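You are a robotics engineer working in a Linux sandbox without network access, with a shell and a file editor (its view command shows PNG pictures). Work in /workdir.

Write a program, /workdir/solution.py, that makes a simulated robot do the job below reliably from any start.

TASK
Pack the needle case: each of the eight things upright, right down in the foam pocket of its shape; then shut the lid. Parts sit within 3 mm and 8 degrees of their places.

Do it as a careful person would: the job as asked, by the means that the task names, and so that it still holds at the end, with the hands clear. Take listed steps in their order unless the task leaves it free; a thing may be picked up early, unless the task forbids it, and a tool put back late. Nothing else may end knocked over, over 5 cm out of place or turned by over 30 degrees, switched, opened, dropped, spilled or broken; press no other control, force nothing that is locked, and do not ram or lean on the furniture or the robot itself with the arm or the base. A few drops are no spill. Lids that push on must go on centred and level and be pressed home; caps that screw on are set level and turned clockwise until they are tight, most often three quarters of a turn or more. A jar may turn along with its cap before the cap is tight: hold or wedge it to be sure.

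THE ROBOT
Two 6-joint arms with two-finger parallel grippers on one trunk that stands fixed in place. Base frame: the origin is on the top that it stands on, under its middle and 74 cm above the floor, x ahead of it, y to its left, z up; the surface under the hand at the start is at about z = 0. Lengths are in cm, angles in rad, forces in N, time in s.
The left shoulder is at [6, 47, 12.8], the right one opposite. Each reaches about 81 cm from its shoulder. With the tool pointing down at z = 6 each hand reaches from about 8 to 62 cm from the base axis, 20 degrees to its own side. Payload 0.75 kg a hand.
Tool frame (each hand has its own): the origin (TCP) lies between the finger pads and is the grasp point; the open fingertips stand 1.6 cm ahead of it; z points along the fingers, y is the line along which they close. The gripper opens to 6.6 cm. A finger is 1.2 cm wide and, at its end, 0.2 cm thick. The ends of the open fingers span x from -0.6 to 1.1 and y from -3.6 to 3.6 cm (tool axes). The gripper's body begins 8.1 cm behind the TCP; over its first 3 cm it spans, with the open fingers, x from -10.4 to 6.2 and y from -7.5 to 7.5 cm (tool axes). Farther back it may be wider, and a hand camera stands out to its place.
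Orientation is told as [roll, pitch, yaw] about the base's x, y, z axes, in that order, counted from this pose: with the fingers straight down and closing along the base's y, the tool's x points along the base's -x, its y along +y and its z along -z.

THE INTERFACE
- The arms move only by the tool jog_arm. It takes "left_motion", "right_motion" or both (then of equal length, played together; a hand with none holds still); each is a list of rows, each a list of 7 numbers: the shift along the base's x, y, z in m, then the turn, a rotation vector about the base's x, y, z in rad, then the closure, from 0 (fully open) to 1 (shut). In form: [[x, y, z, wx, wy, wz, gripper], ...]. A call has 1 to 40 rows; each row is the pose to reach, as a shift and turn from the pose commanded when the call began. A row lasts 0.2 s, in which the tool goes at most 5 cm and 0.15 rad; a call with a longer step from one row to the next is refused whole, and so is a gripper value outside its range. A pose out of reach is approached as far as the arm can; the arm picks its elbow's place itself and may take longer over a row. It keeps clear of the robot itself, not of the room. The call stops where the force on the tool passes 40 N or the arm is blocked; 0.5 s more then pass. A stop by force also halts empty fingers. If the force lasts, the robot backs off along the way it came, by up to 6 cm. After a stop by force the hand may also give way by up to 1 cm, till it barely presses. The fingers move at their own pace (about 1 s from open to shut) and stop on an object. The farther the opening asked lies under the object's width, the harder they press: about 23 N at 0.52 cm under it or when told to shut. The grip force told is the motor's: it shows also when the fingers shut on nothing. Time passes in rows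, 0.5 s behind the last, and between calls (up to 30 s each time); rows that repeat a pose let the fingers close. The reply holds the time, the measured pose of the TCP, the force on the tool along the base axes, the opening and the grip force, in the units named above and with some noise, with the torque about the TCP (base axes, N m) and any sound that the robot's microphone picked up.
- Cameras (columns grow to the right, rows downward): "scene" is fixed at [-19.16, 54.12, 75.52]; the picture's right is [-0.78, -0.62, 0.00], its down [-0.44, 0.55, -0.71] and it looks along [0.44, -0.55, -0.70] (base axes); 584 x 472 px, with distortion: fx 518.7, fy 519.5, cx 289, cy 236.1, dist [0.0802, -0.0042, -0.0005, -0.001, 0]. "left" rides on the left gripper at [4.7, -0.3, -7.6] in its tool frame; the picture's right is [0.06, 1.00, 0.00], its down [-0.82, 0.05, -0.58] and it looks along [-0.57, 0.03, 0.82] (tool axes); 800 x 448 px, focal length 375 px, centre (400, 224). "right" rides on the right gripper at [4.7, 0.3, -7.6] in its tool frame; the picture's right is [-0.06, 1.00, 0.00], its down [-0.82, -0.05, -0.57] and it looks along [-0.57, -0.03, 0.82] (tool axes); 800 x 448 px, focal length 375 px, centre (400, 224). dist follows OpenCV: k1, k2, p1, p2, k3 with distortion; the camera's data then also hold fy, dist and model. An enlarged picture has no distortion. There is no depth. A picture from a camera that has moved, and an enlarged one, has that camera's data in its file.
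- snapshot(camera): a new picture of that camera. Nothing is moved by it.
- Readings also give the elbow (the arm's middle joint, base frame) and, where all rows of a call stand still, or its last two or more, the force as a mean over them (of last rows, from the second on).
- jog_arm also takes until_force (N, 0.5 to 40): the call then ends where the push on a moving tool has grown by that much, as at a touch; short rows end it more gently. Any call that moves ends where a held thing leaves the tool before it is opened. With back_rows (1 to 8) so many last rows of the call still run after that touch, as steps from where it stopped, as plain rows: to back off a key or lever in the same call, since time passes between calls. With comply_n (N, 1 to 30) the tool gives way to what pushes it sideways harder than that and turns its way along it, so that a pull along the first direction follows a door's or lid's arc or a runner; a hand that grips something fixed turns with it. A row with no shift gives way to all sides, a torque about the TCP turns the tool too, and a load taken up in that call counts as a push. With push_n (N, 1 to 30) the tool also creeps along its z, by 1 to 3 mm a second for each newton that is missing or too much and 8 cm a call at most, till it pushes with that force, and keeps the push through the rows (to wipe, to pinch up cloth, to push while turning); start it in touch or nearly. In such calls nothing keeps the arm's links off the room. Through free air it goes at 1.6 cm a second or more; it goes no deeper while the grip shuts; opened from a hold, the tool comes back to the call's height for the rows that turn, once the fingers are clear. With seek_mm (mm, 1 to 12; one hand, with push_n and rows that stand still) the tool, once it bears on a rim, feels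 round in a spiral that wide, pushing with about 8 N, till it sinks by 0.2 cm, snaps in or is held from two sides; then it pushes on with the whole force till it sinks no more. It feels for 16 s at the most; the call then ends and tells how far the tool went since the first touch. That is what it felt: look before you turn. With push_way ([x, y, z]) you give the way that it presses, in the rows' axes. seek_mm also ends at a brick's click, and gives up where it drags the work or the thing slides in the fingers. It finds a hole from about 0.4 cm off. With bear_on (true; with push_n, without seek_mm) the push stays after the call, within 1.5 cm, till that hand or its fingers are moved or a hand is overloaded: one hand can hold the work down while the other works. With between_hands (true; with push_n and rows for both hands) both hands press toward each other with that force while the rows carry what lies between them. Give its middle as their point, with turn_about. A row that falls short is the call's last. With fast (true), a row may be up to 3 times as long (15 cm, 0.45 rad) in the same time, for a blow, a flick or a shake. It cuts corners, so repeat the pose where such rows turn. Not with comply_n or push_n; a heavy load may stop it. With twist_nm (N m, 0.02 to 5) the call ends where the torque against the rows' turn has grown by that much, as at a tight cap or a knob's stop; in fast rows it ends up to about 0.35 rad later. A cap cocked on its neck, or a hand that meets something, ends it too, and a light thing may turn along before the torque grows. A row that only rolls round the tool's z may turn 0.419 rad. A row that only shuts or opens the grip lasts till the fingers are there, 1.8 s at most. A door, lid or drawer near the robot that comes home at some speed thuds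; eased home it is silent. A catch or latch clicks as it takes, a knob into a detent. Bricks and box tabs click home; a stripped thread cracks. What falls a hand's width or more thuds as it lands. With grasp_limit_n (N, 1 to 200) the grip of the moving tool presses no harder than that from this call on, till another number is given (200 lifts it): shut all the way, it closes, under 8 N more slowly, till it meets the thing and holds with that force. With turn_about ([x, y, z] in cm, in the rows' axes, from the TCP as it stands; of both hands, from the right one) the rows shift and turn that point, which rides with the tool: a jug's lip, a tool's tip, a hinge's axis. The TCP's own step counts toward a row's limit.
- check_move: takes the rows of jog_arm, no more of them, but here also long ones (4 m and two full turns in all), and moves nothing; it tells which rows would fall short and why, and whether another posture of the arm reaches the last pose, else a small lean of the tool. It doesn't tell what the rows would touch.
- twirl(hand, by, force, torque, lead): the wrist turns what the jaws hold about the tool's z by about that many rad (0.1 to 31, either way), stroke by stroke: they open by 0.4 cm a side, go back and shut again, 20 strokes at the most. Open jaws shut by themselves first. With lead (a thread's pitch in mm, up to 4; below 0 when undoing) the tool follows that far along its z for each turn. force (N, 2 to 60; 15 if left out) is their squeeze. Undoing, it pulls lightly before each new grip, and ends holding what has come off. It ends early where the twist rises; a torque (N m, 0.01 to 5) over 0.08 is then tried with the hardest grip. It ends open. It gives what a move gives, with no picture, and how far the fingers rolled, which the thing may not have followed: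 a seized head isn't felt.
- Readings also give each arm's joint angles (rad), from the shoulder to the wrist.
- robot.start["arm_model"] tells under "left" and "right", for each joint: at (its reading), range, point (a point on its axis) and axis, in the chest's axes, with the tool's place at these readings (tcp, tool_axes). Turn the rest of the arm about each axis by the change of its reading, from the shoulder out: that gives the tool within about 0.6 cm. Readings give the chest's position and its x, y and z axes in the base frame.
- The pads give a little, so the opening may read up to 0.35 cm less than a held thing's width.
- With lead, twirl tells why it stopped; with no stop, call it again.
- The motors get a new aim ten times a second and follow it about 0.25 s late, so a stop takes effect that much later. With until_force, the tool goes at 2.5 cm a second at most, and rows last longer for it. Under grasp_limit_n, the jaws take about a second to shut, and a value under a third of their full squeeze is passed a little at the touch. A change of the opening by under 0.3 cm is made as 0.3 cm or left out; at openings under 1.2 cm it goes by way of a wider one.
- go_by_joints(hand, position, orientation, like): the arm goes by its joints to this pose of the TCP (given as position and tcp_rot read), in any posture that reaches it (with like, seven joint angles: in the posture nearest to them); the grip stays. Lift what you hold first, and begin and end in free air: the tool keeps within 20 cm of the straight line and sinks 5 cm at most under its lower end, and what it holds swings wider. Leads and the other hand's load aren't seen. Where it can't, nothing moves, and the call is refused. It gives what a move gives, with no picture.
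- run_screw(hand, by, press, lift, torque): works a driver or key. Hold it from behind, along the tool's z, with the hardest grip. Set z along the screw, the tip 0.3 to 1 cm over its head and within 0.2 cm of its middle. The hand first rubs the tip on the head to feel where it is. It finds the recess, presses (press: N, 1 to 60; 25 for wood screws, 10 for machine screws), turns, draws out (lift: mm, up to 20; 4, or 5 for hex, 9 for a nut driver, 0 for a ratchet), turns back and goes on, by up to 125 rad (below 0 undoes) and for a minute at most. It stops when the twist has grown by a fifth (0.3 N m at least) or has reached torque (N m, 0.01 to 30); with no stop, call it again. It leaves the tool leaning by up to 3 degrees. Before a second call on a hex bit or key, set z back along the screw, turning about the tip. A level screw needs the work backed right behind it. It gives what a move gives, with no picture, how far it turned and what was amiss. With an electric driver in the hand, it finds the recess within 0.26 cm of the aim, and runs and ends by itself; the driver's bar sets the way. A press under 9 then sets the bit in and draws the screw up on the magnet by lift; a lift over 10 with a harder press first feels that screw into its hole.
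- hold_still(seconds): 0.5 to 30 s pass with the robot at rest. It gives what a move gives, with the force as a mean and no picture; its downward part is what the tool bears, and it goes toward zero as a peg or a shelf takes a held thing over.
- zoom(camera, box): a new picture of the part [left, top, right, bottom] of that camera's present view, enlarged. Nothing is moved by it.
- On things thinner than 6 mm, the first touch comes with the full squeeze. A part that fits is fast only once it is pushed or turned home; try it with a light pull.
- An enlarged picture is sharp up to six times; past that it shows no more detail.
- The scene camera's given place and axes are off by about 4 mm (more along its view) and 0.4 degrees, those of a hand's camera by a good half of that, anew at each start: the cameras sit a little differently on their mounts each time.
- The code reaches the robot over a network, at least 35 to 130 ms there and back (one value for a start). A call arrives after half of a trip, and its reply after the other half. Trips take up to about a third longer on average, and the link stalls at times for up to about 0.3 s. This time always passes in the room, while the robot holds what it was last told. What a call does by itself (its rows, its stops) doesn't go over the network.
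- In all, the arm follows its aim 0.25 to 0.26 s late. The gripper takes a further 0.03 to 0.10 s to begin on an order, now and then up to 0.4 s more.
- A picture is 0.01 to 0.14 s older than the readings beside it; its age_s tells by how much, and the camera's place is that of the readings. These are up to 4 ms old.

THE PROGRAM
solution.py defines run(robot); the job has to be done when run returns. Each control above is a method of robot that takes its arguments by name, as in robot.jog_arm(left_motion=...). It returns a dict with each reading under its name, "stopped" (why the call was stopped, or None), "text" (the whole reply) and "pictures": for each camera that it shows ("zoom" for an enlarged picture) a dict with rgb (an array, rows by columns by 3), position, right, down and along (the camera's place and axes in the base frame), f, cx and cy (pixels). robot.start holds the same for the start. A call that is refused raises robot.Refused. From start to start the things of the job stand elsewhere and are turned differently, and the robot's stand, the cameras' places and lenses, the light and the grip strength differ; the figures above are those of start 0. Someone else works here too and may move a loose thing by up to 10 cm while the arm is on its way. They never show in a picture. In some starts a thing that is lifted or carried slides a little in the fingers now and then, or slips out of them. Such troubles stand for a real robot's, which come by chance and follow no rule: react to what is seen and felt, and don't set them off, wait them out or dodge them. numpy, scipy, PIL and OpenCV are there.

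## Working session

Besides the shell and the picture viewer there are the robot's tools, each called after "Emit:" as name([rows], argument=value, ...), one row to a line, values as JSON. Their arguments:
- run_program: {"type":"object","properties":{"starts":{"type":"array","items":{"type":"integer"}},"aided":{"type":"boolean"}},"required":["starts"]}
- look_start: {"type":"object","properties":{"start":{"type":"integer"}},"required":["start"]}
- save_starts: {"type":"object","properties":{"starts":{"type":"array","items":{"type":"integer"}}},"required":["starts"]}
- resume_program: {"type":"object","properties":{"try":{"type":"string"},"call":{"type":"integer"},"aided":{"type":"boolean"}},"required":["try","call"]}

Start 0 reads:
time: 0.0
left_position: [27.61, 31.54, 35.62]
left_tcp_rot: [0.01, 0.014, -0.002]
left_ft_force: [-0.7, 0.1, 0.3]
left_ft_torque: [-0.04, -0.03, -0.01]
left_finger_gap: 6.59
left_grasp_force: 0.1
left_joint angles: [0.621, -0.213, 0.0, 1.365, 0.0, 2.007, 0.62]
left_elbow: [5.61, 47.28, 43.4]
right_position: [39.51, -46.9, 20.25]
right_tcp_rot: [0.0, 0.018, -0.004]
right_ft_force: [-0.4, -0.2, -0.3]
right_ft_torque: [0.01, 0.05, 0.02]
right_finger_gap: 6.59
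right_grasp_force: 0.2
right_joint angles: [0.002, -0.065, 0.0, 1.733, 0.0, 1.492, 0.003]
right_elbow: [9.99, -47.01, 43.09]
chest position: [-0.0, -0.03, 12.81]
chest axes: [[1.0, 0.0, 0.0], [0.0, 1.0, 0.0], [0.0, 0.0, 1.0]]
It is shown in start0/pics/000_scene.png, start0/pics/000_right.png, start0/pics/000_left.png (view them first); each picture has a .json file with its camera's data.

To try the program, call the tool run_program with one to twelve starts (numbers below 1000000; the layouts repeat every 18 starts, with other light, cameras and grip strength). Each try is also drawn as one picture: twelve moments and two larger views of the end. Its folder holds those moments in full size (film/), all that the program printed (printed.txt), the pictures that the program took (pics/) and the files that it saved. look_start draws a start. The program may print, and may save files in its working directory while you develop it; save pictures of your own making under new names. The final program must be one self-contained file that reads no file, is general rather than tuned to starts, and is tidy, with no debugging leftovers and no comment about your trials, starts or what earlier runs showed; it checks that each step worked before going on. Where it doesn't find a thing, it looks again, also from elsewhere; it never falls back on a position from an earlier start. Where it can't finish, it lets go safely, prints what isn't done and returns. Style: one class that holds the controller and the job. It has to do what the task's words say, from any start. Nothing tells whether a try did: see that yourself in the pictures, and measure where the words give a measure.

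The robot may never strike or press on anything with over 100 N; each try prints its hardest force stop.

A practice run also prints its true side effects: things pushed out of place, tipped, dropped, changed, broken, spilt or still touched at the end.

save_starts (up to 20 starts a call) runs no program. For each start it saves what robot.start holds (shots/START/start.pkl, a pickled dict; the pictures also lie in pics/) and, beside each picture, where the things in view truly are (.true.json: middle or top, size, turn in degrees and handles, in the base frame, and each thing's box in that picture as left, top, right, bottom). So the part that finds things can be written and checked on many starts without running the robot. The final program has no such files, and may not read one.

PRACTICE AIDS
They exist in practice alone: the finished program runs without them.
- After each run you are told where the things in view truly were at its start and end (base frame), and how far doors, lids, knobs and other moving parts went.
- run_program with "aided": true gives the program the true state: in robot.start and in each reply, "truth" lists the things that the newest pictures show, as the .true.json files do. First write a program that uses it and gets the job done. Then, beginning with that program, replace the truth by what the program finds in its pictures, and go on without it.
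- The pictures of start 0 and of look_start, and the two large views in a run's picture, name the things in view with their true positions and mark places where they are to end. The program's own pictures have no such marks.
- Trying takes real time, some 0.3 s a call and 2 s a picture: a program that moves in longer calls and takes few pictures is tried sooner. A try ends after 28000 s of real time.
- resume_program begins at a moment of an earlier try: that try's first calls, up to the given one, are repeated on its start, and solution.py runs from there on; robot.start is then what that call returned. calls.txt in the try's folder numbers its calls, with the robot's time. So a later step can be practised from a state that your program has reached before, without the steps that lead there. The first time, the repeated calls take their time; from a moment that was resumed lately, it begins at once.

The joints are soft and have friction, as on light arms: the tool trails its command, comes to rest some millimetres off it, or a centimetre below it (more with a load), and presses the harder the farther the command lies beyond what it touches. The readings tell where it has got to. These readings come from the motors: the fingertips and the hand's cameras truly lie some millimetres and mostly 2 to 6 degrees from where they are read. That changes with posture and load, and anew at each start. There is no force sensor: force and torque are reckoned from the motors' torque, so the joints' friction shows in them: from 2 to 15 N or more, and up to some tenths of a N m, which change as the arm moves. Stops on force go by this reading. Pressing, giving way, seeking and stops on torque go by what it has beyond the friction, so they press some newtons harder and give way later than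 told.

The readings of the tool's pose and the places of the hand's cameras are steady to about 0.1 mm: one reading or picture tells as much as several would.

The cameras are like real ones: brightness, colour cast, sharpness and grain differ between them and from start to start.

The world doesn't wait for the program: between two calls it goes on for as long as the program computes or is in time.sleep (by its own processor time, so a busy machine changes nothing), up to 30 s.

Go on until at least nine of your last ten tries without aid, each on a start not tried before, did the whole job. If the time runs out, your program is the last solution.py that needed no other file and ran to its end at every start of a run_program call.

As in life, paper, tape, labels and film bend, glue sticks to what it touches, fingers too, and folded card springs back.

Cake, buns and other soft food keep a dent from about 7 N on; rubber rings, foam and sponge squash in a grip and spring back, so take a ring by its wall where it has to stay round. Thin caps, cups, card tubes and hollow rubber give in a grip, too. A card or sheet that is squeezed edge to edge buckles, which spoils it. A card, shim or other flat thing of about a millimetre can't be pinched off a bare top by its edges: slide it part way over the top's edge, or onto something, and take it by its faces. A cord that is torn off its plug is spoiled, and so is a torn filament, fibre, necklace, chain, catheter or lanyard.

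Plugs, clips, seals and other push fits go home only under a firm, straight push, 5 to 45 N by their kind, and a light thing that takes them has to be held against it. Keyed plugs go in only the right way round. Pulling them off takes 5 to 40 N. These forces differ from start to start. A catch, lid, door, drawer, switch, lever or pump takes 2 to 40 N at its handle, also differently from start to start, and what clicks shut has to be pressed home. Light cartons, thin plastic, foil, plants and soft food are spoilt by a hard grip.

```bash
cd /workdir; ls -laR . | head -60; cat start0/pics/*.json; nproc; free -g; python3 -c "import cv2, scipy, numpy; print(cv2.__version__, scipy.__version__, numpy.__version__)"; pip list 2>/dev/null
```

```text
.:
total 16
drwxr-xr-x  4 agent agent 4096 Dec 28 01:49 .
drwxr-xr-x 22 root  root  4096 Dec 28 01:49 ..
drwxr-xr-x  2 agent agent 4096 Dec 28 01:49 pics
drwxr-xr-x  3 agent agent 4096 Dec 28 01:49 start0

./pics:
total 8
drwxr-xr-x 2 agent agent 4096 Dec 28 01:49 .
drwxr-xr-x 4 agent agent 4096 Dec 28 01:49 ..

./start0:
total 12
drwxr-xr-x 3 agent agent 4096 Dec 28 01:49 .
drwxr-xr-x 4 agent agent 4096 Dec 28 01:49 ..
drwxr-xr-x 2 agent agent 4096 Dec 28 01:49 pics

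./start0/pics:
total 1052
drwxr-xr-x 2 agent agent   4096 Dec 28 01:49 .
drwxr-xr-x 3 agent agent   4096 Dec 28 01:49 ..
-rw-r--r-- 1 agent agent    195 Jan  1  1970 000_left.json
-rw-r--r-- 1 agent agent 340098 Jan  1  1970 000_left.png
-rw-r--r-- 1 agent agent    195 Jan  1  1970 000_right.json
-rw-r--r-- 1 agent agent 346627 Jan  1  1970 000_right.png
-rw-r--r-- 1 agent agent    276 Jan  1  1970 000_scene.json
-rw-r--r-- 1 agent agent 362732 Jan  1  1970 000_scene.png
{"position": [23.01, 31.21, 43.24], "right": [-0.0574, 0.9983, 0.0107], "down": [0.8237, 0.0412, 0.5655], "along": [0.5641, 0.0413, -0.8247], "f": 375.0, "cx": 400.0, "cy": 224.0, "age_s": 0.035}{"position": [34.88, -46.58, 27.88], "right": [0.0639, 0.9979, -0.0008], "down": [0.826, -0.0525, 0.5612], "along": [0.56, -0.0365, -0.8277], "f": 375.0, "cx": 400.0, "cy": 224.0, "age_s": 0.033}{"position": [-19.16, 54.12, 75.52], "right": [-0.7815, -0.6239, 0.0], "down": [-0.4396, 0.5507, -0.7095], "along": [0.4427, -0.5545, -0.7047], "f": 518.7, "cx": 289.0, "cy": 236.1, "fy": 519.5, "dist": [0.0802, -0.0042, -0.0005, -0.001, 0], "model": "radial", "age_s": 0.109}2
               total        used        free      shared  buff/cache   available
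Mem:               3           0           3           0           0           3
Swap:              0           0           0
4.12.0 1.16.1 2.3.5
```

View /workdir/start0/pics/000_scene.png

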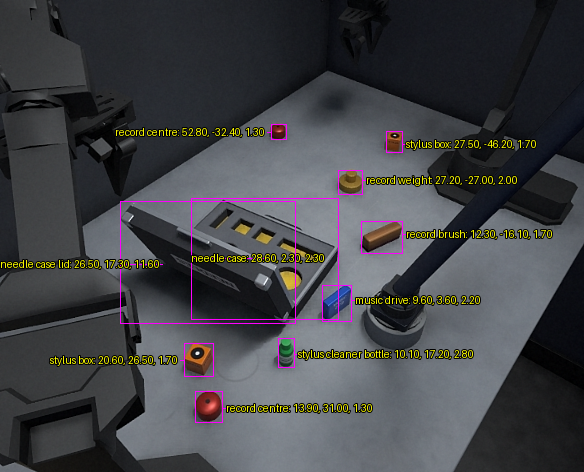

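View /workdir/start0/pics/000_right.png

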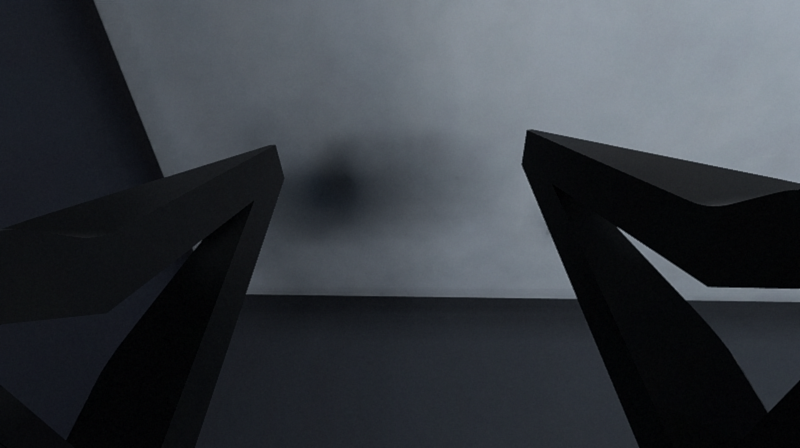

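View /workdir/start0/pics/000_left.png

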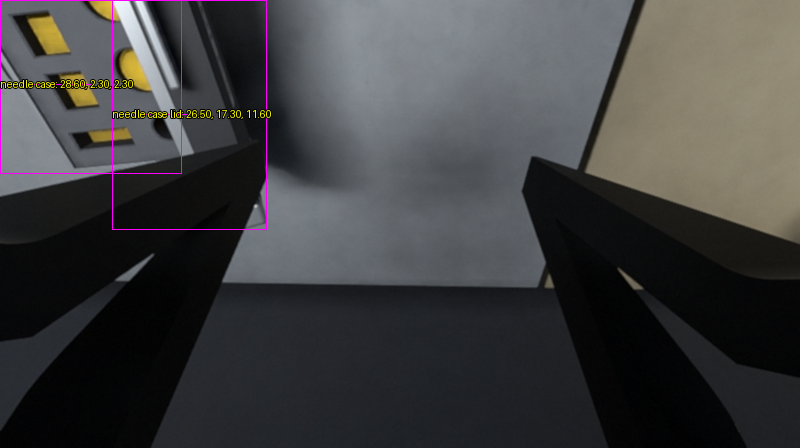

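Emit:
save_starts(starts=[0,1,2,3,4,5,6,7,8,9,10,11,12,13,14,15,16,17])

```text
shots/0: start.pkl, pics/000_scene.true.json, pics/000_right.true.json, pics/000_left.true.json
shots/1: start.pkl, pics/000_scene.true.json, pics/000_right.true.json, pics/000_left.true.json
shots/2: start.pkl, pics/000_scene.true.json, pics/000_right.true.json, pics/000_left.true.json
shots/3: start.pkl, pics/000_scene.true.json, pics/000_right.true.json, pics/000_left.true.json
shots/4: start.pkl, pics/000_scene.true.json, pics/000_right.true.json, pics/000_left.true.json
shots/5: start.pkl, pics/000_scene.true.json, pics/000_right.true.json, pics/000_left.true.json
shots/6: start.pkl, pics/000_scene.true.json, pics/000_right.true.json, pics/000_left.true.json
shots/7: start.pkl, pics/000_scene.true.json, pics/000_right.true.json, pics/000_left.true.json
shots/8: start.pkl, pics/000_scene.true.json, pics/000_right.true.json, pics/000_left.true.json
shots/9: start.pkl, pics/000_scene.true.json, pics/000_right.true.json, pics/000_left.true.json
shots/10: start.pkl, pics/000_scene.true.json, pics/000_right.true.json, pics/000_left.true.json
shots/11: start.pkl, pics/000_scene.true.json, pics/000_right.true.json, pics/000_left.true.json
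shots/12: start.pkl, pics/000_scene.true.json, pics/000_right.true.json, pics/000_left.true.json
shots/13: start.pkl, pics/000_scene.true.json, pics/000_right.true.json, pics/000_left.true.json
shots/14: start.pkl, pics/000_scene.true.json, pics/000_right.true.json, pics/000_left.true.json
shots/15: start.pkl, pics/000_scene.true.json, pics/000_right.true.json, pics/000_left.true.json
shots/16: start.pkl, pics/000_scene.true.json, pics/000_right.true.json, pics/000_left.true.json
shots/17: start.pkl, pics/000_scene.true.json, pics/000_right.true.json, pics/000_left.true.json
```

Emit:
look_start(start=1)

```text
time: 0.0
left_position: [33.69, 34.77, 31.1]
left_tcp_rot: [0.007, 0.016, -0.003]
left_ft_force: [0.0, 0.2, -1.0]
left_ft_torque: [0.03, -0.02, -0.02]
left_finger_gap: 6.6
left_grasp_force: 0.0
left_joint angles: [0.415, -0.143, 0.0, 1.454, 0.0, 1.848, 0.412]
left_elbow: [7.49, 46.3, 43.32]
right_position: [28.74, -0.59, 22.21]
right_tcp_rot: [-0.021, 0.011, 0.007]
right_ft_force: [0.3, 0.1, 0.0]
right_ft_torque: [0.01, 0.03, 0.01]
right_finger_gap: 6.6
right_grasp_force: 0.0
right_joint angles: [1.115, 0.709, 0.0, 0.506, 0.002, 1.951, 1.107]
right_elbow: [16.61, -25.41, 31.72]
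chest position: [-0.01, 0.0, 12.81]
chest axes: [[1.0, -0.0002, 0.0], [0.0002, 1.0, 0.0], [0.0, 0.0, 1.0]]
pictures: runs/002_start1/pics/000_scene.png, runs/002_start1/pics/000_right.png, runs/002_start1/pics/000_left.png
```

```bash
cd /workdir; ls shots/0 shots/0/pics; cat shots/0/pics/000_scene.true.json; echo; python3 -c "
import pickle
d=pickle.load(open('shots/0/start.pkl','rb'))
for k,v in d.items():
    if k=='pictures':
        for c,p in v.items():
            print(c,{a:(b if a!='rgb' else b.shape) for a,b in p.items()})
    else: print(k,repr(v))
"
```

```text
shots/0:
pics
start.pkl

shots/0/pics:
000_left.json
000_left.png
000_left.true.json
000_right.json
000_right.png
000_right.true.json
000_scene.json
000_scene.png
000_scene.true.json
{"time_s": 0.0, "things": [{"name": "needle case", "centre": [28.6, 2.3, 2.3], "size": [27.0, 18.8, 4.6], "yaw": 8.0, "tilt": 0, "foot_top_z": [0.0, 4.6], "box": [191, 198, 338, 319]}, {"name": "record weight", "centre": [27.2, -27.0, 2.0], "size": [5.2, 5.2, 3.9], "yaw": -143.0, "tilt": 0, "foot_top_z": [0.0, 3.9], "box": [338, 170, 362, 194]}, {"name": "record centre", "centre": [13.9, 31.0, 1.3], "size": [3.8, 3.8, 2.6], "yaw": 77.0, "tilt": 0, "foot_top_z": [0.0, 2.6], "box": [195, 391, 222, 422]}, {"name": "record centre", "centre": [52.8, -32.4, 1.3], "size": [3.8, 3.8, 2.6], "yaw": 29.0, "tilt": 0, "foot_top_z": [0.0, 2.6], "box": [271, 124, 286, 139]}, {"name": "stylus cleaner bottle", "centre": [10.1, 17.2, 2.8], "size": [2.4, 2.4, 5.6], "yaw": -143.0, "tilt": 0, "foot_top_z": [0.0, 5.6], "box": [278, 338, 294, 367]}, {"name": "record brush", "centre": [12.3, -16.1, 1.7], "size": [8.4, 2.2, 3.4], "yaw": -110.0, "tilt": 0, "foot_top_z": [0.0, 3.4], "box": [361, 221, 402, 253]}, {"name": "stylus box", "centre": [20.6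, 26.5, 1.7], "size": [3.2, 3.2, 3.4], "yaw": 18.0, "tilt": 0, "foot_top_z": [0.0, 3.4], "box": [184, 343, 213, 376]}, {"name": "stylus box", "centre": [27.5, -46.2, 1.7], "size": [3.2, 3.2, 3.4], "yaw": -157.0, "tilt": 0, "foot_top_z": [0.0, 3.4], "box": [386, 131, 402, 152]}, {"name": "music drive", "centre": [9.6, 3.6, 2.2], "size": [1.6, 5.8, 4.4], "yaw": 170.0, "tilt": 0, "foot_top_z": [0.0, 4.4], "box": [322, 285, 351, 321]}, {"name": "needle case lid", "centre": [26.5, 17.3, 11.6], "handles": [[26.3, 19.1, 20.2]], "moves": "turns", "axis": [-0.99, -0.14, 0.0], "pivot": [27.3, 11.9, 4.6], "now": 110.0, "shut_open": [0.0, 110.0], "box": [120, 201, 295, 323]}]}
stopped None
text 'time: 0.0\nleft_position: [27.61, 31.54, 35.62]\nleft_tcp_rot: [0.01, 0.014, -0.002]\nleft_ft_force: [-0.7, 0.1, 0.3]\nleft_ft_torque: [-0.04, -0.03, -0.01]\nleft_finger_gap: 6.59\nleft_grasp_force: 0.1\nleft_joint angles: [0.621, -0.213, 0.0, 1.365, 0.0, 2.007, 0.62]\nleft_elbow: [5.61, 47.28, 43.4]\nright_position: [39.51, -46.9, 20.25]\nright_tcp_rot: [0.0, 0.018, -0.004]\nright_ft_force: [-0.4, -0.2, -0.3]\nright_ft_torque: [0.01, 0.05, 0.02]\nright_finger_gap: 6.59\nright_grasp_force: 0.2\nright_joint angles: [0.002, -0.065, 0.0, 1.733, 0.0, 1.492, 0.003]\nright_elbow: [9.99, -47.01, 43.09]\nchest position: [-0.0, -0.03, 12.81]\nchest axes: [[1.0, 0.0, 0.0], [0.0, 1.0, 0.0], [0.0, 0.0, 1.0]]'
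time 0.0
left_position [27.61, 31.54, 35.62]
left_tcp_rot [0.01, 0.014, -0.002]
left_ft_force [-0.7, 0.1, 0.3]
left_ft_torque [-0.04, -0.03, -0.01]
left_finger_gap 6.59
left_grasp_force 0.1
left_joint angles [0.621, -0.213, 0.0, 1.365, 0.0, 2.007, 0.62]
left_elbow [5.61, 47.28, 43.4]
right_position [39.51, -46.9, 20.25]
right_tcp_rot [0.0, 0.018, -0.004]
right_ft_force [-0.4, -0.2, -0.3]
right_ft_torque [0.01, 0.05, 0.02]
right_finger_gap 6.59
right_grasp_force 0.2
right_joint angles [0.002, -0.065, 0.0, 1.733, 0.0, 1.492, 0.003]
right_elbow [9.99, -47.01, 43.09]
chest position [-0.0, -0.03, 12.81]
chest axes [[1.0, 0.0, 0.0], [0.0, 1.0, 0.0], [0.0, 0.0, 1.0]]
scene {'position': array([-19.16,  54.12,  75.52]), 'right': array([-0.7815, -0.6239,  0.    ]), 'down': array([-0.4396,  0.5507, -0.7095]), 'along': array([ 0.4427, -0.5545, -0.7047]), 'f': 518.7, 'cx': 289.0, 'cy': 236.1, 'fy': 519.5, 'dist': array([ 0.0802, -0.0042, -0.0005, -0.001 ,  0.    ]), 'model': 'radial', 'age_s': 0.109, 'rgb': (472, 584, 3)}
right {'position': array([ 34.88, -46.58,  27.88]), 'right': array([ 6.390e-02,  9.979e-01, -8.000e-04]), 'down': array([ 0.826 , -0.0525,  0.5612]), 'along': array([ 0.56  , -0.0365, -0.8277]), 'f': 375.0, 'cx': 400.0, 'cy': 224.0, 'age_s': 0.033, 'rgb': (448, 800, 3)}
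left {'position': array([23.01, 31.21, 43.24]), 'right': array([-0.0574,  0.9983,  0.0107]), 'down': array([0.8237, 0.0412, 0.5655]), 'along': array([ 0.5641,  0.0413, -0.8247]), 'f': 375.0, 'cx': 400.0, 'cy': 224.0, 'age_s': 0.035, 'rgb': (448, 800, 3)}
arm_model {'left': {'at': [0.62134, -0.2131, 0.0, 1.3645, 0.00035, 2.0073, 0.61924], 'range': [[-3.05433, 3.05433], [-1.81514, 1.22173], [0.0, 0.0], [0.03491, 3.10669], [-3.05433, 3.05433], [-1.8326, 2.19911], [-3.05433, 3.05433]], 'point': [[6.0, 47.0, -4.8], [6.0, 47.0, 0.0], [6.0, 47.0, 0.0], [5.57, 47.31, 30.58], [20.42, 36.67, 38.73], [27.85, 31.36, 42.8], [27.7, 31.46, 32.33]], 'axis': [[0.0, 0.0, -1.0], [0.5821, 0.8131, 0.0], [0.0, 0.0, 0.0], [0.5821, 0.8131, 0.0], [-0.7426, 0.5316, -0.4073], [0.5822, 0.813, -0.0003], [0.014, -0.0097, 0.9999]], 'slides': [False, False, False, False, False, False, False], 'tcp': [27.58, 31.55, 22.83], 'tool_axes': [[-0.9999, 0.0013, 0.0132], [0.0014, 1.0, 0.0097], [-0.0132, 0.0097, -0.9999]]}, 'right': {'at': [0.00209, -0.06423, 0.0, 1.73224, -0.00017, 1.49226, 0.00436], 'range': [[-3.05433, 3.05433], [-1.81514, 1.22173], [0.0, 0.0], [0.03491, 3.10669], [-3.05433, 3.05433], [-1.8326, 2.19911], [-3.05433, 3.05433]], 'point': [[6.0, -47.0, -4.8], [6.0, -47.0, 0.0], [6.0, -47.0, 0.0], [10.02, -46.99, 30.32], [29.92, -46.95, 28.38], [39.87, -46.93, 27.41], [39.68, -46.93, 16.94]], 'axis': [[0.0, 0.0, 1.0], [-0.0021, 1.0, 0.0], [0.0, 0.0, 0.0], [-0.0021, 1.0, 0.0], [0.9953, 0.0021, -0.0971], [-0.0022, 1.0, -0.0002], [-0.0186, -0.0003, -0.9998]], 'slides': [False, False, False, False, False, False, False], 'tcp': [39.51, -46.93, 7.44], 'tool_axes': [[-0.9998, 0.003, 0.0179], [0.003, 1.0, -0.0003], [-0.0179, -0.0003, -0.9998]]}}
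```

View /workdir/runs/002_start1/pics/000_scene.png

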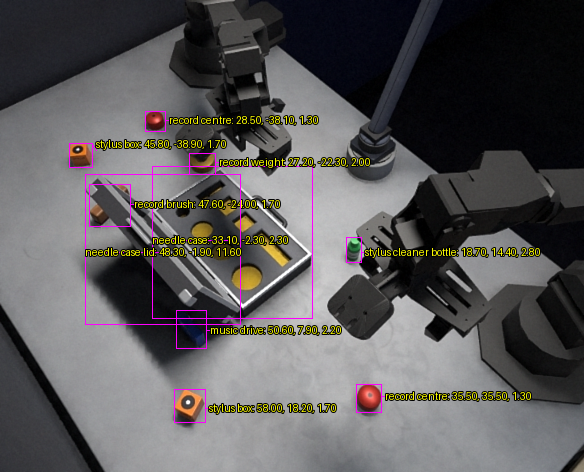

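```bash
cd /workdir; mkdir -p v; python3 -c "
import pickle, json, cv2, numpy as np
np.set_printoptions(precision=2,suppress=True)
ims=[]
for s in range(18):
    d=pickle.load(open(f'shots/{s}/start.pkl','rb'))
    p=d['pictures']['scene']
    t=json.load(open(f'shots/{s}/pics/000_scene.true.json'))
    print('---',s,p['rgb'].shape,p['position'],p['along'],p['f'],p.get('dist'), 'L',d['left_position'],d['left_tcp_rot'],'R',d['right_position'],d['right_tcp_rot'], 'chest', d['chest position'], d['arm_model']['left']['point'][1], d['arm_model']['right']['point'][1])
    for th in t['things']:
        print('   ',th['name'],th['centre'],th.get('size'),th.get('yaw'),th.get('pivot',''),th.get('axis',''),th.get('now',''),th.get('handles',''))
    im=cv2.resize(p['rgb'][:,:,::-1],(584,472)).copy()
    cv2.putText(im,str(s),(5,25),0,0.9,(0,255,255),2)
    ims.append(im)
for k in range(3):
    cv2.imwrite(f'v/all{k}.png',np.vstack([np.hstack(ims[6*k:6*k+3]),np.hstack(ims[6*k+3:6*k+6])]))
"
```

```text
--- 0 (472, 584, 3) [-19.16  54.12  75.52] [ 0.44 -0.55 -0.7 ] 518.7 [ 0.08 -0.   -0.   -0.    0.  ] L [27.61, 31.54, 35.62] [0.01, 0.014, -0.002] R [39.51, -46.9, 20.25] [0.0, 0.018, -0.004] chest [-0.0, -0.03, 12.81] [6.0, 47.0, 0.0] [6.0, -47.0, 0.0]
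    needle case [28.6, 2.3, 2.3] [27.0, 18.8, 4.6] 8.0    
    record weight [27.2, -27.0, 2.0] [5.2, 5.2, 3.9] -143.0    
    record centre [13.9, 31.0, 1.3] [3.8, 3.8, 2.6] 77.0    
    record centre [52.8, -32.4, 1.3] [3.8, 3.8, 2.6] 29.0    
    stylus cleaner bottle [10.1, 17.2, 2.8] [2.4, 2.4, 5.6] -143.0    
    record brush [12.3, -16.1, 1.7] [8.4, 2.2, 3.4] -110.0    
    stylus box [20.6, 26.5, 1.7] [3.2, 3.2, 3.4] 18.0    
    stylus box [27.5, -46.2, 1.7] [3.2, 3.2, 3.4] -157.0    
    music drive [9.6, 3.6, 2.2] [1.6, 5.8, 4.4] 170.0    
    needle case lid [26.5, 17.3, 11.6] None None [27.3, 11.9, 4.6] [-0.99, -0.14, 0.0] 110.0 [[26.3, 19.1, 20.2]]
--- 1 (472, 584, 3) [61.91 46.84 89.79] [-0.36 -0.42 -0.83] 547.6 [ 0.08 -0.   -0.   -0.    0.  ] L [33.69, 34.77, 31.1] [0.007, 0.016, -0.003] R [28.74, -0.59, 22.21] [-0.021, 0.011, 0.007] chest [-0.01, 0.0, 12.81] [6.0, 47.0, 0.0] [6.0, -47.0, 0.0]
    needle case [33.1, -2.3, 2.3] [27.0, 18.8, 4.6] -89.0    
    record weight [27.2, -22.3, 2.0] [5.2, 5.2, 3.9] 57.0    
    record centre [35.5, 35.5, 1.3] [3.8, 3.8, 2.6] 64.0    
    record centre [28.5, -38.1, 1.3] [3.8, 3.8, 2.6] 25.0    
    stylus cleaner bottle [18.7, 14.4, 2.8] [2.4, 2.4, 5.6] 114.0    
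    record brush [47.6, -24.0, 1.7] [8.4, 2.2, 3.4] 16.0    
    stylus box [58.0, 18.2, 1.7] [3.2, 3.2, 3.4] 25.0    
    stylus box [45.8, -38.9, 1.7] [3.2, 3.2, 3.4] -32.0    
    music drive [50.6, 7.9, 2.2] [1.6, 5.8, 4.4] -178.0    
    needle case lid [48.3, -1.9, 11.6] None None [42.8, -2.0, 4.6] [-0.03, 1.0, 0.0] 110.0 [[50.1, -1.9, 20.2]]
--- 2 (472, 584, 3) [-17.66  42.15  86.55] [ 0.46 -0.41 -0.78] 539.3 [ 0.08 -0.   -0.   -0.    0.  ] L [29.16, 30.09, 32.2] [0.011, 0.014, -0.002] R [39.42, -46.98, 20.2] [-0.002, 0.021, -0.002] chest [0.0, 0.0, 12.79] [6.0, 47.0, 0.0] [6.0, -47.0, 0.0]
    needle case [32.9, -1.3, 2.3] [27.0, 18.8, 4.6] 132.0    
    record weight [19.8, -25.1, 2.0] [5.2, 5.2, 3.9] 69.0    
    record centre [30.7, 38.4, 1.3] [3.8, 3.8, 2.6] 28.0    
    record centre [2.1, -21.3, 1.3] [3.8, 3.8, 2.6] 156.0    
    stylus cleaner bottle [29.7, 19.3, 2.8] [2.4, 2.4, 5.6] 121.0    
    record brush [44.2, -35.2, 1.7] [8.4, 2.2, 3.4] -60.0    
    stylus box [51.0, 19.1, 1.7] [3.2, 3.2, 3.4] -87.0    
    stylus box [34.4, -32.4, 1.7] [3.2, 3.2, 3.4] -166.0    
    music drive [12.9, 18.2, 2.2] [1.6, 5.8, 4.4] 36.0    
    needle case lid [21.7, -11.5, 11.6] None None [25.7, -7.8, 4.6] [0.67, -0.74, 0.0] 110.0 [[20.3, -12.7, 20.2]]
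--- 3 (472, 584, 3) [-67.97  62.66  86.1 ] [ 0.71 -0.45 -0.53] 628.3 [ 0.08 -0.   -0.   -0.    0.  ] L [29.91, 34.18, 33.04] [0.007, 0.014, 0.0] R [28.75, -0.11, 22.29] [-0.019, 0.011, 0.009] chest [0.0, 0.01, 12.79] [6.0, 47.0, 0.0] [6.0, -47.0, 0.0]
    needle case [36.2, 4.5, 2.3] [27.0, 18.8, 4.6] 119.0    
    record weight [38.3, -27.3, 2.0] [5.2, 5.2, 3.9] 141.0    
    record centre [11.5, 1.2, 1.3] [3.8, 3.8, 2.6] 60.0    
    record centre [17.1, -14.9, 1.3] [3.8, 3.8, 2.6] 142.0    
    stylus cleaner bottle [26.5, 37.1, 2.8] [2.4, 2.4, 5.6] -115.0    
    record brush [28.6, -24.4, 1.7] [8.4, 2.2, 3.4] 53.0    
    stylus box [47.8, 28.6, 1.7] [3.2, 3.2, 3.4] 67.0    
    stylus box [47.3, -16.9, 1.7] [3.2, 3.2, 3.4] 85.0    
    music drive [12.9, 10.1, 2.2] [1.6, 5.8, 4.4] -142.0    
    needle case lid [22.9, -2.8, 11.6] None None [27.6, -0.2, 4.6] [0.48, -0.88, 0.0] 110.0 [[21.3, -3.7, 20.2]]
--- 4 (472, 584, 3) [ 20.82  79.88 114.64] [ 0.03 -0.6  -0.8 ] 613.4 [ 0.08 -0.   -0.   -0.    0.  ] L [29.59, 33.1, 25.85] [0.009, 0.016, 0.0] R [39.47, -47.11, 20.23] [0.002, 0.017, -0.009] chest [0.01, 0.01, 12.8] [6.0, 47.0, 0.0] [6.0, -47.0, 0.0]
    needle case [22.9, -1.2, 2.3] [27.0, 18.8, 4.6] -158.0    
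    record weight [40.1, -42.3, 2.0] [5.2, 5.2, 3.9] -163.0    
    record centre [38.9, 20.9, 1.3] [3.8, 3.8, 2.6] -167.0    
    record centre [28.0, -45.1, 1.3] [3.8, 3.8, 2.6] -135.0    
    stylus cleaner bottle [23.8, 37.8, 2.8] [2.4, 2.4, 5.6] -161.0    
    record brush [49.3, -9.8, 1.7] [8.4, 2.2, 3.4] 84.0    
    stylus box [44.7, 32.5, 1.7] [3.2, 3.2, 3.4] -119.0    
    stylus box [44.8, -26.4, 1.7] [3.2, 3.2, 3.4] -36.0    
    music drive [50.7, 23.2, 2.2] [1.6, 5.8, 4.4] 139.0    
    needle case lid [28.7, -15.3, 11.6] None None [26.6, -10.2, 4.6] [0.92, 0.38, 0.0] 110.0 [[29.4, -16.9, 20.2]]
--- 5 (472, 584, 3) [-25.12  33.99  89.26] [ 0.54 -0.24 -0.81] 503.9 [ 0.08 -0.   -0.   -0.    0.  ] L [28.56, 42.22, 34.36] [0.002, 0.014, 0.0] R [39.44, -46.99, 20.18] [0.0, 0.021, -0.005] chest [0.01, 0.01, 12.8] [6.0, 47.0, 0.0] [6.0, -47.0, 0.0]
    needle case [43.3, -4.7, 2.3] [27.0, 18.8, 4.6] 61.0    
    record weight [22.6, -20.7, 2.0] [5.2, 5.2, 3.9] -135.0    
    record centre [16.5, 34.0, 1.3] [3.8, 3.8, 2.6] -8.0    
    record centre [38.3, -30.6, 1.3] [3.8, 3.8, 2.6] 48.0    
    stylus cleaner bottle [31.4, 25.4, 2.8] [2.4, 2.4, 5.6] -19.0    
    record brush [26.3, -32.9, 1.7] [8.4, 2.2, 3.4] 175.0    
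    stylus box [41.4, 37.0, 1.7] [3.2, 3.2, 3.4] 89.0    
    stylus box [49.9, -31.5, 1.7] [3.2, 3.2, 3.4] -56.0    
    music drive [23.9, 42.9, 2.2] [1.6, 5.8, 4.4] 77.0    
--- 6 (472, 584, 3) [-39.78  33.62  77.46] [ 0.67 -0.29 -0.69] 601.6 [ 0.08 -0.   -0.   -0.    0.  ] L [28.74, 34.96, 29.42] [0.009, 0.012, -0.004] R [39.51, -46.99, 20.22] [0.001, 0.019, 0.0] chest [-0.0, 0.0, 12.79] [6.0, 47.0, 0.0] [6.0, -47.0, 0.0]
    needle case [29.1, 0.6, 2.3] [27.0, 18.8, 4.6] -159.0    
    record weight [5.8, -10.9, 2.0] [5.2, 5.2, 3.9] -23.0    
    record centre [12.6, 25.2, 1.3] [3.8, 3.8, 2.6] -88.0    
    record centre [20.7, -28.3, 1.3] [3.8, 3.8, 2.6] -116.0    
    stylus cleaner bottle [28.3, 29.1, 2.8] [2.4, 2.4, 5.6] -156.0    
    record brush [42.7, -24.1, 1.7] [8.4, 2.2, 3.4] 132.0    
    stylus box [21.8, 25.8, 1.7] [3.2, 3.2, 3.4] 131.0    
    stylus box [41.7, -37.6, 1.7] [3.2, 3.2, 3.4] -120.0    
    music drive [34.8, 18.6, 2.2] [1.6, 5.8, 4.4] -129.0    
    needle case lid [34.6, -13.6, 11.6] None None [32.6, -8.5, 4.6] [0.93, 0.36, 0.0] 110.0 [[35.2, -15.2, 20.2]]
--- 7 (472, 584, 3) [-57.97  32.72  66.46] [ 0.8  -0.3  -0.52] 628.3 [ 0.08 -0.   -0.   -0.    0.  ] L [34.55, 45.54, 33.66] [-0.002, 0.016, 0.002] R [39.49, -47.03, 20.22] [-0.002, 0.019, 0.007] chest [-0.01, -0.01, 12.8] [6.0, 47.0, 0.0] [6.0, -47.0, 0.0]
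    needle case [37.2, 3.3, 2.3] [27.0, 18.8, 4.6] -164.0    
    record weight [13.8, 4.2, 2.0] [5.2, 5.2, 3.9] -172.0    
    record centre [5.1, 10.7, 1.3] [3.8, 3.8, 2.6] 16.0    
    record centre [46.8, -15.3, 1.3] [3.8, 3.8, 2.6] -148.0    
    stylus cleaner bottle [33.3, 33.2, 2.8] [2.4, 2.4, 5.6] 19.0    
    record brush [7.0, -24.7, 1.7] [8.4, 2.2, 3.4] -128.0    
    stylus box [21.9, 22.5, 1.7] [3.2, 3.2, 3.4] -34.0    
    stylus box [13.1, -3.6, 1.7] [3.2, 3.2, 3.4] 109.0    
    music drive [10.7, 34.0, 2.2] [1.6, 5.8, 4.4] -72.0    
    needle case lid [41.3, -11.3, 11.6] None None [39.8, -6.0, 4.6] [0.96, 0.27, 0.0] 110.0 [[41.8, -13.0, 20.2]]
--- 8 (472, 584, 3) [ 24.45 136.08 119.77] [ 0.   -0.77 -0.64] 628.3 [ 0.08 -0.   -0.   -0.    0.  ] L [35.59, 28.71, 22.6] [0.01, 0.016, -0.002] R [27.88, -7.1, 25.01] [-0.019, 0.012, 0.007] chest [-0.0, -0.01, 12.79] [6.0, 47.0, 0.0] [6.0, -47.0, 0.0]
    needle case [51.7, -5.8, 2.3] [27.0, 18.8, 4.6] 154.0    
    record weight [38.1, -47.7, 2.0] [5.2, 5.2, 3.9] -171.0    
    record centre [19.3, 33.4, 1.3] [3.8, 3.8, 2.6] 87.0    
    record centre [23.3, -8.4, 1.3] [3.8, 3.8, 2.6] -137.0    
    stylus cleaner bottle [51.7, 15.1, 2.8] [2.4, 2.4, 5.6] -107.0    
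    record brush [21.1, -20.7, 1.7] [8.4, 2.2, 3.4] -19.0    
    stylus box [25.7, 9.4, 1.7] [3.2, 3.2, 3.4] -123.0    
    stylus box [26.5, -34.4, 1.7] [3.2, 3.2, 3.4] -99.0    
    music drive [36.2, 13.9, 2.2] [1.6, 5.8, 4.4] 78.0    
    needle case lid [45.0, -19.4, 11.6] None None [47.4, -14.5, 4.6] [0.9, -0.44, 0.0] 110.0 [[44.2, -21.0, 20.2]]
--- 9 (472, 584, 3) [-53.95  71.    86.15] [ 0.59 -0.54 -0.6 ] 628.3 [ 0.08 -0.   -0.   -0.    0.  ] L [30.52, 28.71, 32.91] [0.01, 0.016, -0.002] R [28.63, -1.36, 22.31] [-0.021, 0.012, 0.01] chest [0.02, -0.02, 12.81] [6.0, 47.0, 0.0] [6.0, -47.0, 0.0]
    needle case [39.2, -7.3, 2.3] [27.0, 18.8, 4.6] 74.0    
    record weight [41.0, -35.0, 2.0] [5.2, 5.2, 3.9] 73.0    
    record centre [28.3, 34.3, 1.3] [3.8, 3.8, 2.6] -138.0    
    record centre [12.1, -35.0, 1.3] [3.8, 3.8, 2.6] 97.0    
    stylus cleaner bottle [42.2, 16.8, 2.8] [2.4, 2.4, 5.6] -131.0    
    record brush [12.3, -25.5, 1.7] [8.4, 2.2, 3.4] -159.0    
    stylus box [16.4, 6.9, 1.7] [3.2, 3.2, 3.4] -48.0    
    stylus box [27.1, -39.7, 1.7] [3.2, 3.2, 3.4] 133.0    
    music drive [30.6, 17.0, 2.2] [1.6, 5.8, 4.4] 71.0    
    needle case lid [24.6, -3.1, 11.6] None None [29.8, -4.6, 4.6] [-0.27, -0.96, 0.0] 110.0 [[22.8, -2.7, 20.2]]
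--- 10 (472, 584, 3) [-32.46  43.43  70.26] [ 0.7  -0.42 -0.57] 557.3 [ 0.08 -0.   -0.   -0.    0.  ] L [35.83, 42.45, 24.85] [0.002, 0.019, 0.0] R [39.51, -46.97, 20.23] [-0.002, 0.019, -0.002] chest [-0.02, -0.02, 12.79] [6.0, 47.0, 0.0] [6.0, -47.0, 0.0]
    needle case [43.8, 4.8, 2.3] [27.0, 18.8, 4.6] 107.0    
    record weight [41.0, -32.8, 2.0] [5.2, 5.2, 3.9] -174.0    
    record centre [41.0, 40.2, 1.3] [3.8, 3.8, 2.6] -80.0    
    record centre [44.4, -23.1, 1.3] [3.8, 3.8, 2.6] -48.0    
    stylus cleaner bottle [27.9, 24.7, 2.8] [2.4, 2.4, 5.6] -35.0    
    record brush [26.2, -15.4, 1.7] [8.4, 2.2, 3.4] -15.0    
    stylus box [24.4, -6.1, 1.7] [3.2, 3.2, 3.4] -168.0    
    stylus box [16.9, -31.7, 1.7] [3.2, 3.2, 3.4] -87.0    
    music drive [61.0, 27.5, 2.2] [1.6, 5.8, 4.4] -176.0    
    needle case lid [29.3, 0.4, 11.6] None None [34.5, 2.0, 4.6] [0.29, -0.96, 0.0] 110.0 [[27.6, -0.2, 20.2]]
--- 11 (472, 584, 3) [-29.25 -50.68  82.97] [ 0.48  0.49 -0.73] 473.5 [ 0.08 -0.   -0.   -0.    0.  ] L [30.69, 17.58, 27.44] [0.015, 0.014, -0.004] R [33.79, -9.62, 22.37] [-0.018, 0.012, 0.007] chest [-0.01, 0.01, 12.8] [6.0, 47.0, 0.0] [6.0, -47.0, 0.0]
    needle case [34.3, -8.9, 2.3] [27.0, 18.8, 4.6] -97.0    
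    record weight [17.7, -27.5, 2.0] [5.2, 5.2, 3.9] 95.0    
    record centre [37.5, 23.6, 1.3] [3.8, 3.8, 2.6] -123.0    
    record centre [19.4, -36.3, 1.3] [3.8, 3.8, 2.6] -5.0    
    stylus cleaner bottle [13.3, 21.8, 2.8] [2.4, 2.4, 5.6] 16.0    
    record brush [27.3, -36.7, 1.7] [8.4, 2.2, 3.4] -61.0    
    stylus box [52.8, 1.5, 1.7] [3.2, 3.2, 3.4] -135.0    
    stylus box [40.3, -40.4, 1.7] [3.2, 3.2, 3.4] -151.0    
    music drive [13.2, -5.1, 2.2] [1.6, 5.8, 4.4] 78.0    
    needle case lid [49.4, -10.8, 11.6] None None [44.0, -10.1, 4.6] [0.13, 0.99, 0.0] 110.0 [[51.2, -11.0, 20.2]]
--- 12 (472, 584, 3) [-13.21  50.23  77.94] [ 0.41 -0.52 -0.75] 628.3 [ 0.08 -0.   -0.   -0.    0.  ] L [38.44, 34.51, 22.57] [0.009, 0.018, -0.003] R [28.79, 0.19, 22.32] [-0.018, 0.011, 0.007] chest [0.01, -0.0, 12.81] [6.0, 47.0, 0.0] [6.0, -47.0, 0.0]
    needle case [24.3, 0.2, 2.3] [27.0, 18.8, 4.6] 1.0    
    record weight [20.6, -29.6, 2.0] [5.2, 5.2, 3.9] -54.0    
    record centre [44.3, 3.9, 1.3] [3.8, 3.8, 2.6] 145.0    
    record centre [34.0, -26.6, 1.3] [3.8, 3.8, 2.6] -153.0    
    stylus cleaner bottle [52.5, 10.3, 2.8] [2.4, 2.4, 5.6] -71.0    
    record brush [15.4, -16.3, 1.7] [8.4, 2.2, 3.4] 166.0    
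    stylus box [17.7, 23.2, 1.7] [3.2, 3.2, 3.4] -151.0    
    stylus box [34.9, -32.9, 1.7] [3.2, 3.2, 3.4] 108.0    
    music drive [28.0, 26.5, 2.2] [1.6, 5.8, 4.4] 172.0    
    needle case lid [24.0, 15.4, 11.6] None None [24.1, 10.0, 4.6] [-1.0, -0.02, 0.0] 110.0 [[24.0, 17.2, 20.2]]
--- 13 (472, 584, 3) [-30.6   38.2   78.79] [ 0.61 -0.33 -0.72] 507.2 [ 0.08 -0.   -0.   -0.    0.  ] L [30.2, 39.42, 32.69] [0.005, 0.017, 0.0] R [28.74, 0.06, 22.33] [-0.019, 0.01, 0.009] chest [0.0, -0.0, 12.8] [6.0, 47.0, 0.0] [6.0, -47.0, 0.0]
    needle case [26.2, -3.0, 2.3] [27.0, 18.8, 4.6] -166.0    
    record weight [16.1, -23.1, 2.0] [5.2, 5.2, 3.9] -68.0    
    record centre [28.5, 17.2, 1.3] [3.8, 3.8, 2.6] -33.0    
    record centre [19.2, -46.0, 1.3] [3.8, 3.8, 2.6] -173.0    
    stylus cleaner bottle [44.5, 29.9, 2.8] [2.4, 2.4, 5.6] -99.0    
    stylus box [26.5, 29.2, 1.7] [3.2, 3.2, 3.4] 125.0    
    stylus box [45.7, -9.1, 1.7] [3.2, 3.2, 3.4] -73.0    
    music drive [15.8, 14.1, 2.2] [1.6, 5.8, 4.4] -141.0    
    needle case lid [29.9, -17.7, 11.6] None None [28.6, -12.4, 4.6] [0.97, 0.24, 0.0] 110.0 [[30.3, -19.5, 20.2]]
--- 14 (472, 584, 3) [57.29 98.3  90.56] [-0.18 -0.74 -0.65] 628.3 [ 0.08 -0.   -0.   -0.    0.  ] L [29.33, 29.95, 35.15] [0.011, 0.014, -0.001] R [28.68, -2.17, 26.39] [-0.007, 0.004, 0.007] chest [0.0, -0.02, 12.8] [6.0, 47.0, 0.0] [6.0, -47.0, 0.0]
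    needle case [49.9, -2.8, 2.3] [27.0, 18.8, 4.6] 5.0    
    record weight [62.9, -27.4, 2.0] [5.2, 5.2, 3.9] -80.0    
    record centre [49.0, 29.1, 1.3] [3.8, 3.8, 2.6] 38.0    
    record centre [28.6, -31.6, 1.3] [3.8, 3.8, 2.6] 20.0    
    stylus cleaner bottle [31.9, 21.0, 2.8] [2.4, 2.4, 5.6] -40.0    
    record brush [35.2, -28.0, 1.7] [8.4, 2.2, 3.4] -77.0    
    stylus box [46.3, 16.1, 1.7] [3.2, 3.2, 3.4] -173.0    
    stylus box [28.4, -11.9, 1.7] [3.2, 3.2, 3.4] -10.0    
    music drive [23.6, 25.4, 2.2] [1.6, 5.8, 4.4] -175.0    
    needle case lid [48.5, 12.3, 11.6] None None [49.0, 6.9, 4.6] [-1.0, -0.09, 0.0] 110.0 [[48.4, 14.1, 20.2]]
--- 15 (472, 584, 3) [-20.61  56.29 116.87] [ 0.42 -0.44 -0.8 ] 628.3 [ 0.08 -0.   -0.   -0.    0.  ] L [27.16, 31.92, 35.07] [0.009, 0.012, 0.0] R [39.46, -47.01, 20.21] [-0.002, 0.019, 0.005] chest [-0.0, 0.0, 12.81] [6.0, 47.0, 0.0] [6.0, -47.0, 0.0]
    needle case [36.9, -6.8, 2.3] [27.0, 18.8, 4.6] 16.0    
    record weight [40.2, -37.6, 2.0] [5.2, 5.2, 3.9] 64.0    
    record centre [36.3, 23.8, 1.3] [3.8, 3.8, 2.6] -7.0    
    record centre [7.6, -28.6, 1.3] [3.8, 3.8, 2.6] 36.0    
    stylus cleaner bottle [46.2, 32.2, 2.8] [2.4, 2.4, 5.6] -146.0    
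    record brush [45.9, -25.5, 1.7] [8.4, 2.2, 3.4] 65.0    
    stylus box [27.8, 15.5, 1.7] [3.2, 3.2, 3.4] 168.0    
    stylus box [22.1, -34.2, 1.7] [3.2, 3.2, 3.4] -130.0    
    music drive [14.8, 16.2, 2.2] [1.6, 5.8, 4.4] 107.0    
    needle case lid [32.8, 7.8, 11.6] None None [34.3, 2.6, 4.6] [-0.96, -0.27, 0.0] 110.0 [[32.3, 9.6, 20.2]]
--- 16 (472, 584, 3) [ 56.53 -46.87  92.9 ] [-0.31  0.46 -0.83] 477.9 [ 0.08 -0.   -0.   -0.    0.  ] L [32.66, 38.28, 33.02] [0.005, 0.015, 0.0] R [39.44, -47.01, 20.2] [-0.002, 0.021, -0.003] chest [-0.02, 0.02, 12.8] [6.0, 47.0, 0.0] [6.0, -47.0, 0.0]
    needle case [39.1, 5.0, 2.3] [27.0, 18.8, 4.6] -167.0    
    record weight [50.6, -20.3, 2.0] [5.2, 5.2, 3.9] 140.0    
    record centre [36.4, 23.8, 1.3] [3.8, 3.8, 2.6] -70.0    
    record centre [13.5, -22.3, 1.3] [3.8, 3.8, 2.6] -77.0    
    stylus cleaner bottle [21.4, 24.1, 2.8] [2.4, 2.4, 5.6] 48.0    
    record brush [19.7, -11.1, 1.7] [8.4, 2.2, 3.4] -108.0    
    stylus box [20.8, 33.7, 1.7] [3.2, 3.2, 3.4] 143.0    
    stylus box [27.7, -17.8, 1.7] [3.2, 3.2, 3.4] -123.0    
    music drive [21.1, 16.0, 2.2] [1.6, 5.8, 4.4] 0.0    
    needle case lid [42.4, -9.8, 11.6] None None [41.2, -4.4, 4.6] [0.98, 0.22, 0.0] 110.0 [[42.8, -11.5, 20.2]]
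--- 17 (472, 584, 3) [ 47.96 103.43  81.9 ] [-0.11 -0.79 -0.6 ] 628.3 [ 0.08 -0.   -0.   -0.    0.  ] L [28.51, 21.1, 29.12] [0.014, 0.012, -0.004] R [28.38, -4.26, 25.11] [-0.019, 0.011, 0.01] chest [0.0, -0.01, 12.82] [6.0, 47.0, 0.0] [6.0, -47.0, 0.0]
    needle case [47.1, -2.3, 2.3] [27.0, 18.8, 4.6] -25.0    
    record weight [22.7, -29.4, 2.0] [5.2, 5.2, 3.9] 121.0    
    record centre [37.3, 35.3, 1.3] [3.8, 3.8, 2.6] -146.0    
    record centre [25.7, -47.3, 1.3] [3.8, 3.8, 2.6] 50.0    
    stylus cleaner bottle [19.6, 4.3, 2.8] [2.4, 2.4, 5.6] 27.0    
    record brush [49.8, -40.2, 1.7] [8.4, 2.2, 3.4] 63.0    
    stylus box [30.8, 20.3, 1.7] [3.2, 3.2, 3.4] 130.0    
    stylus box [36.2, -28.8, 1.7] [3.2, 3.2, 3.4] 163.0    
    music drive [18.5, -10.1, 2.2] [1.6, 5.8, 4.4] 69.0    
    needle case lid [53.4, 11.5, 11.6] None None [51.2, 6.5, 4.6] [-0.91, 0.42, 0.0] 110.0 [[54.2, 13.1, 20.2]]
```

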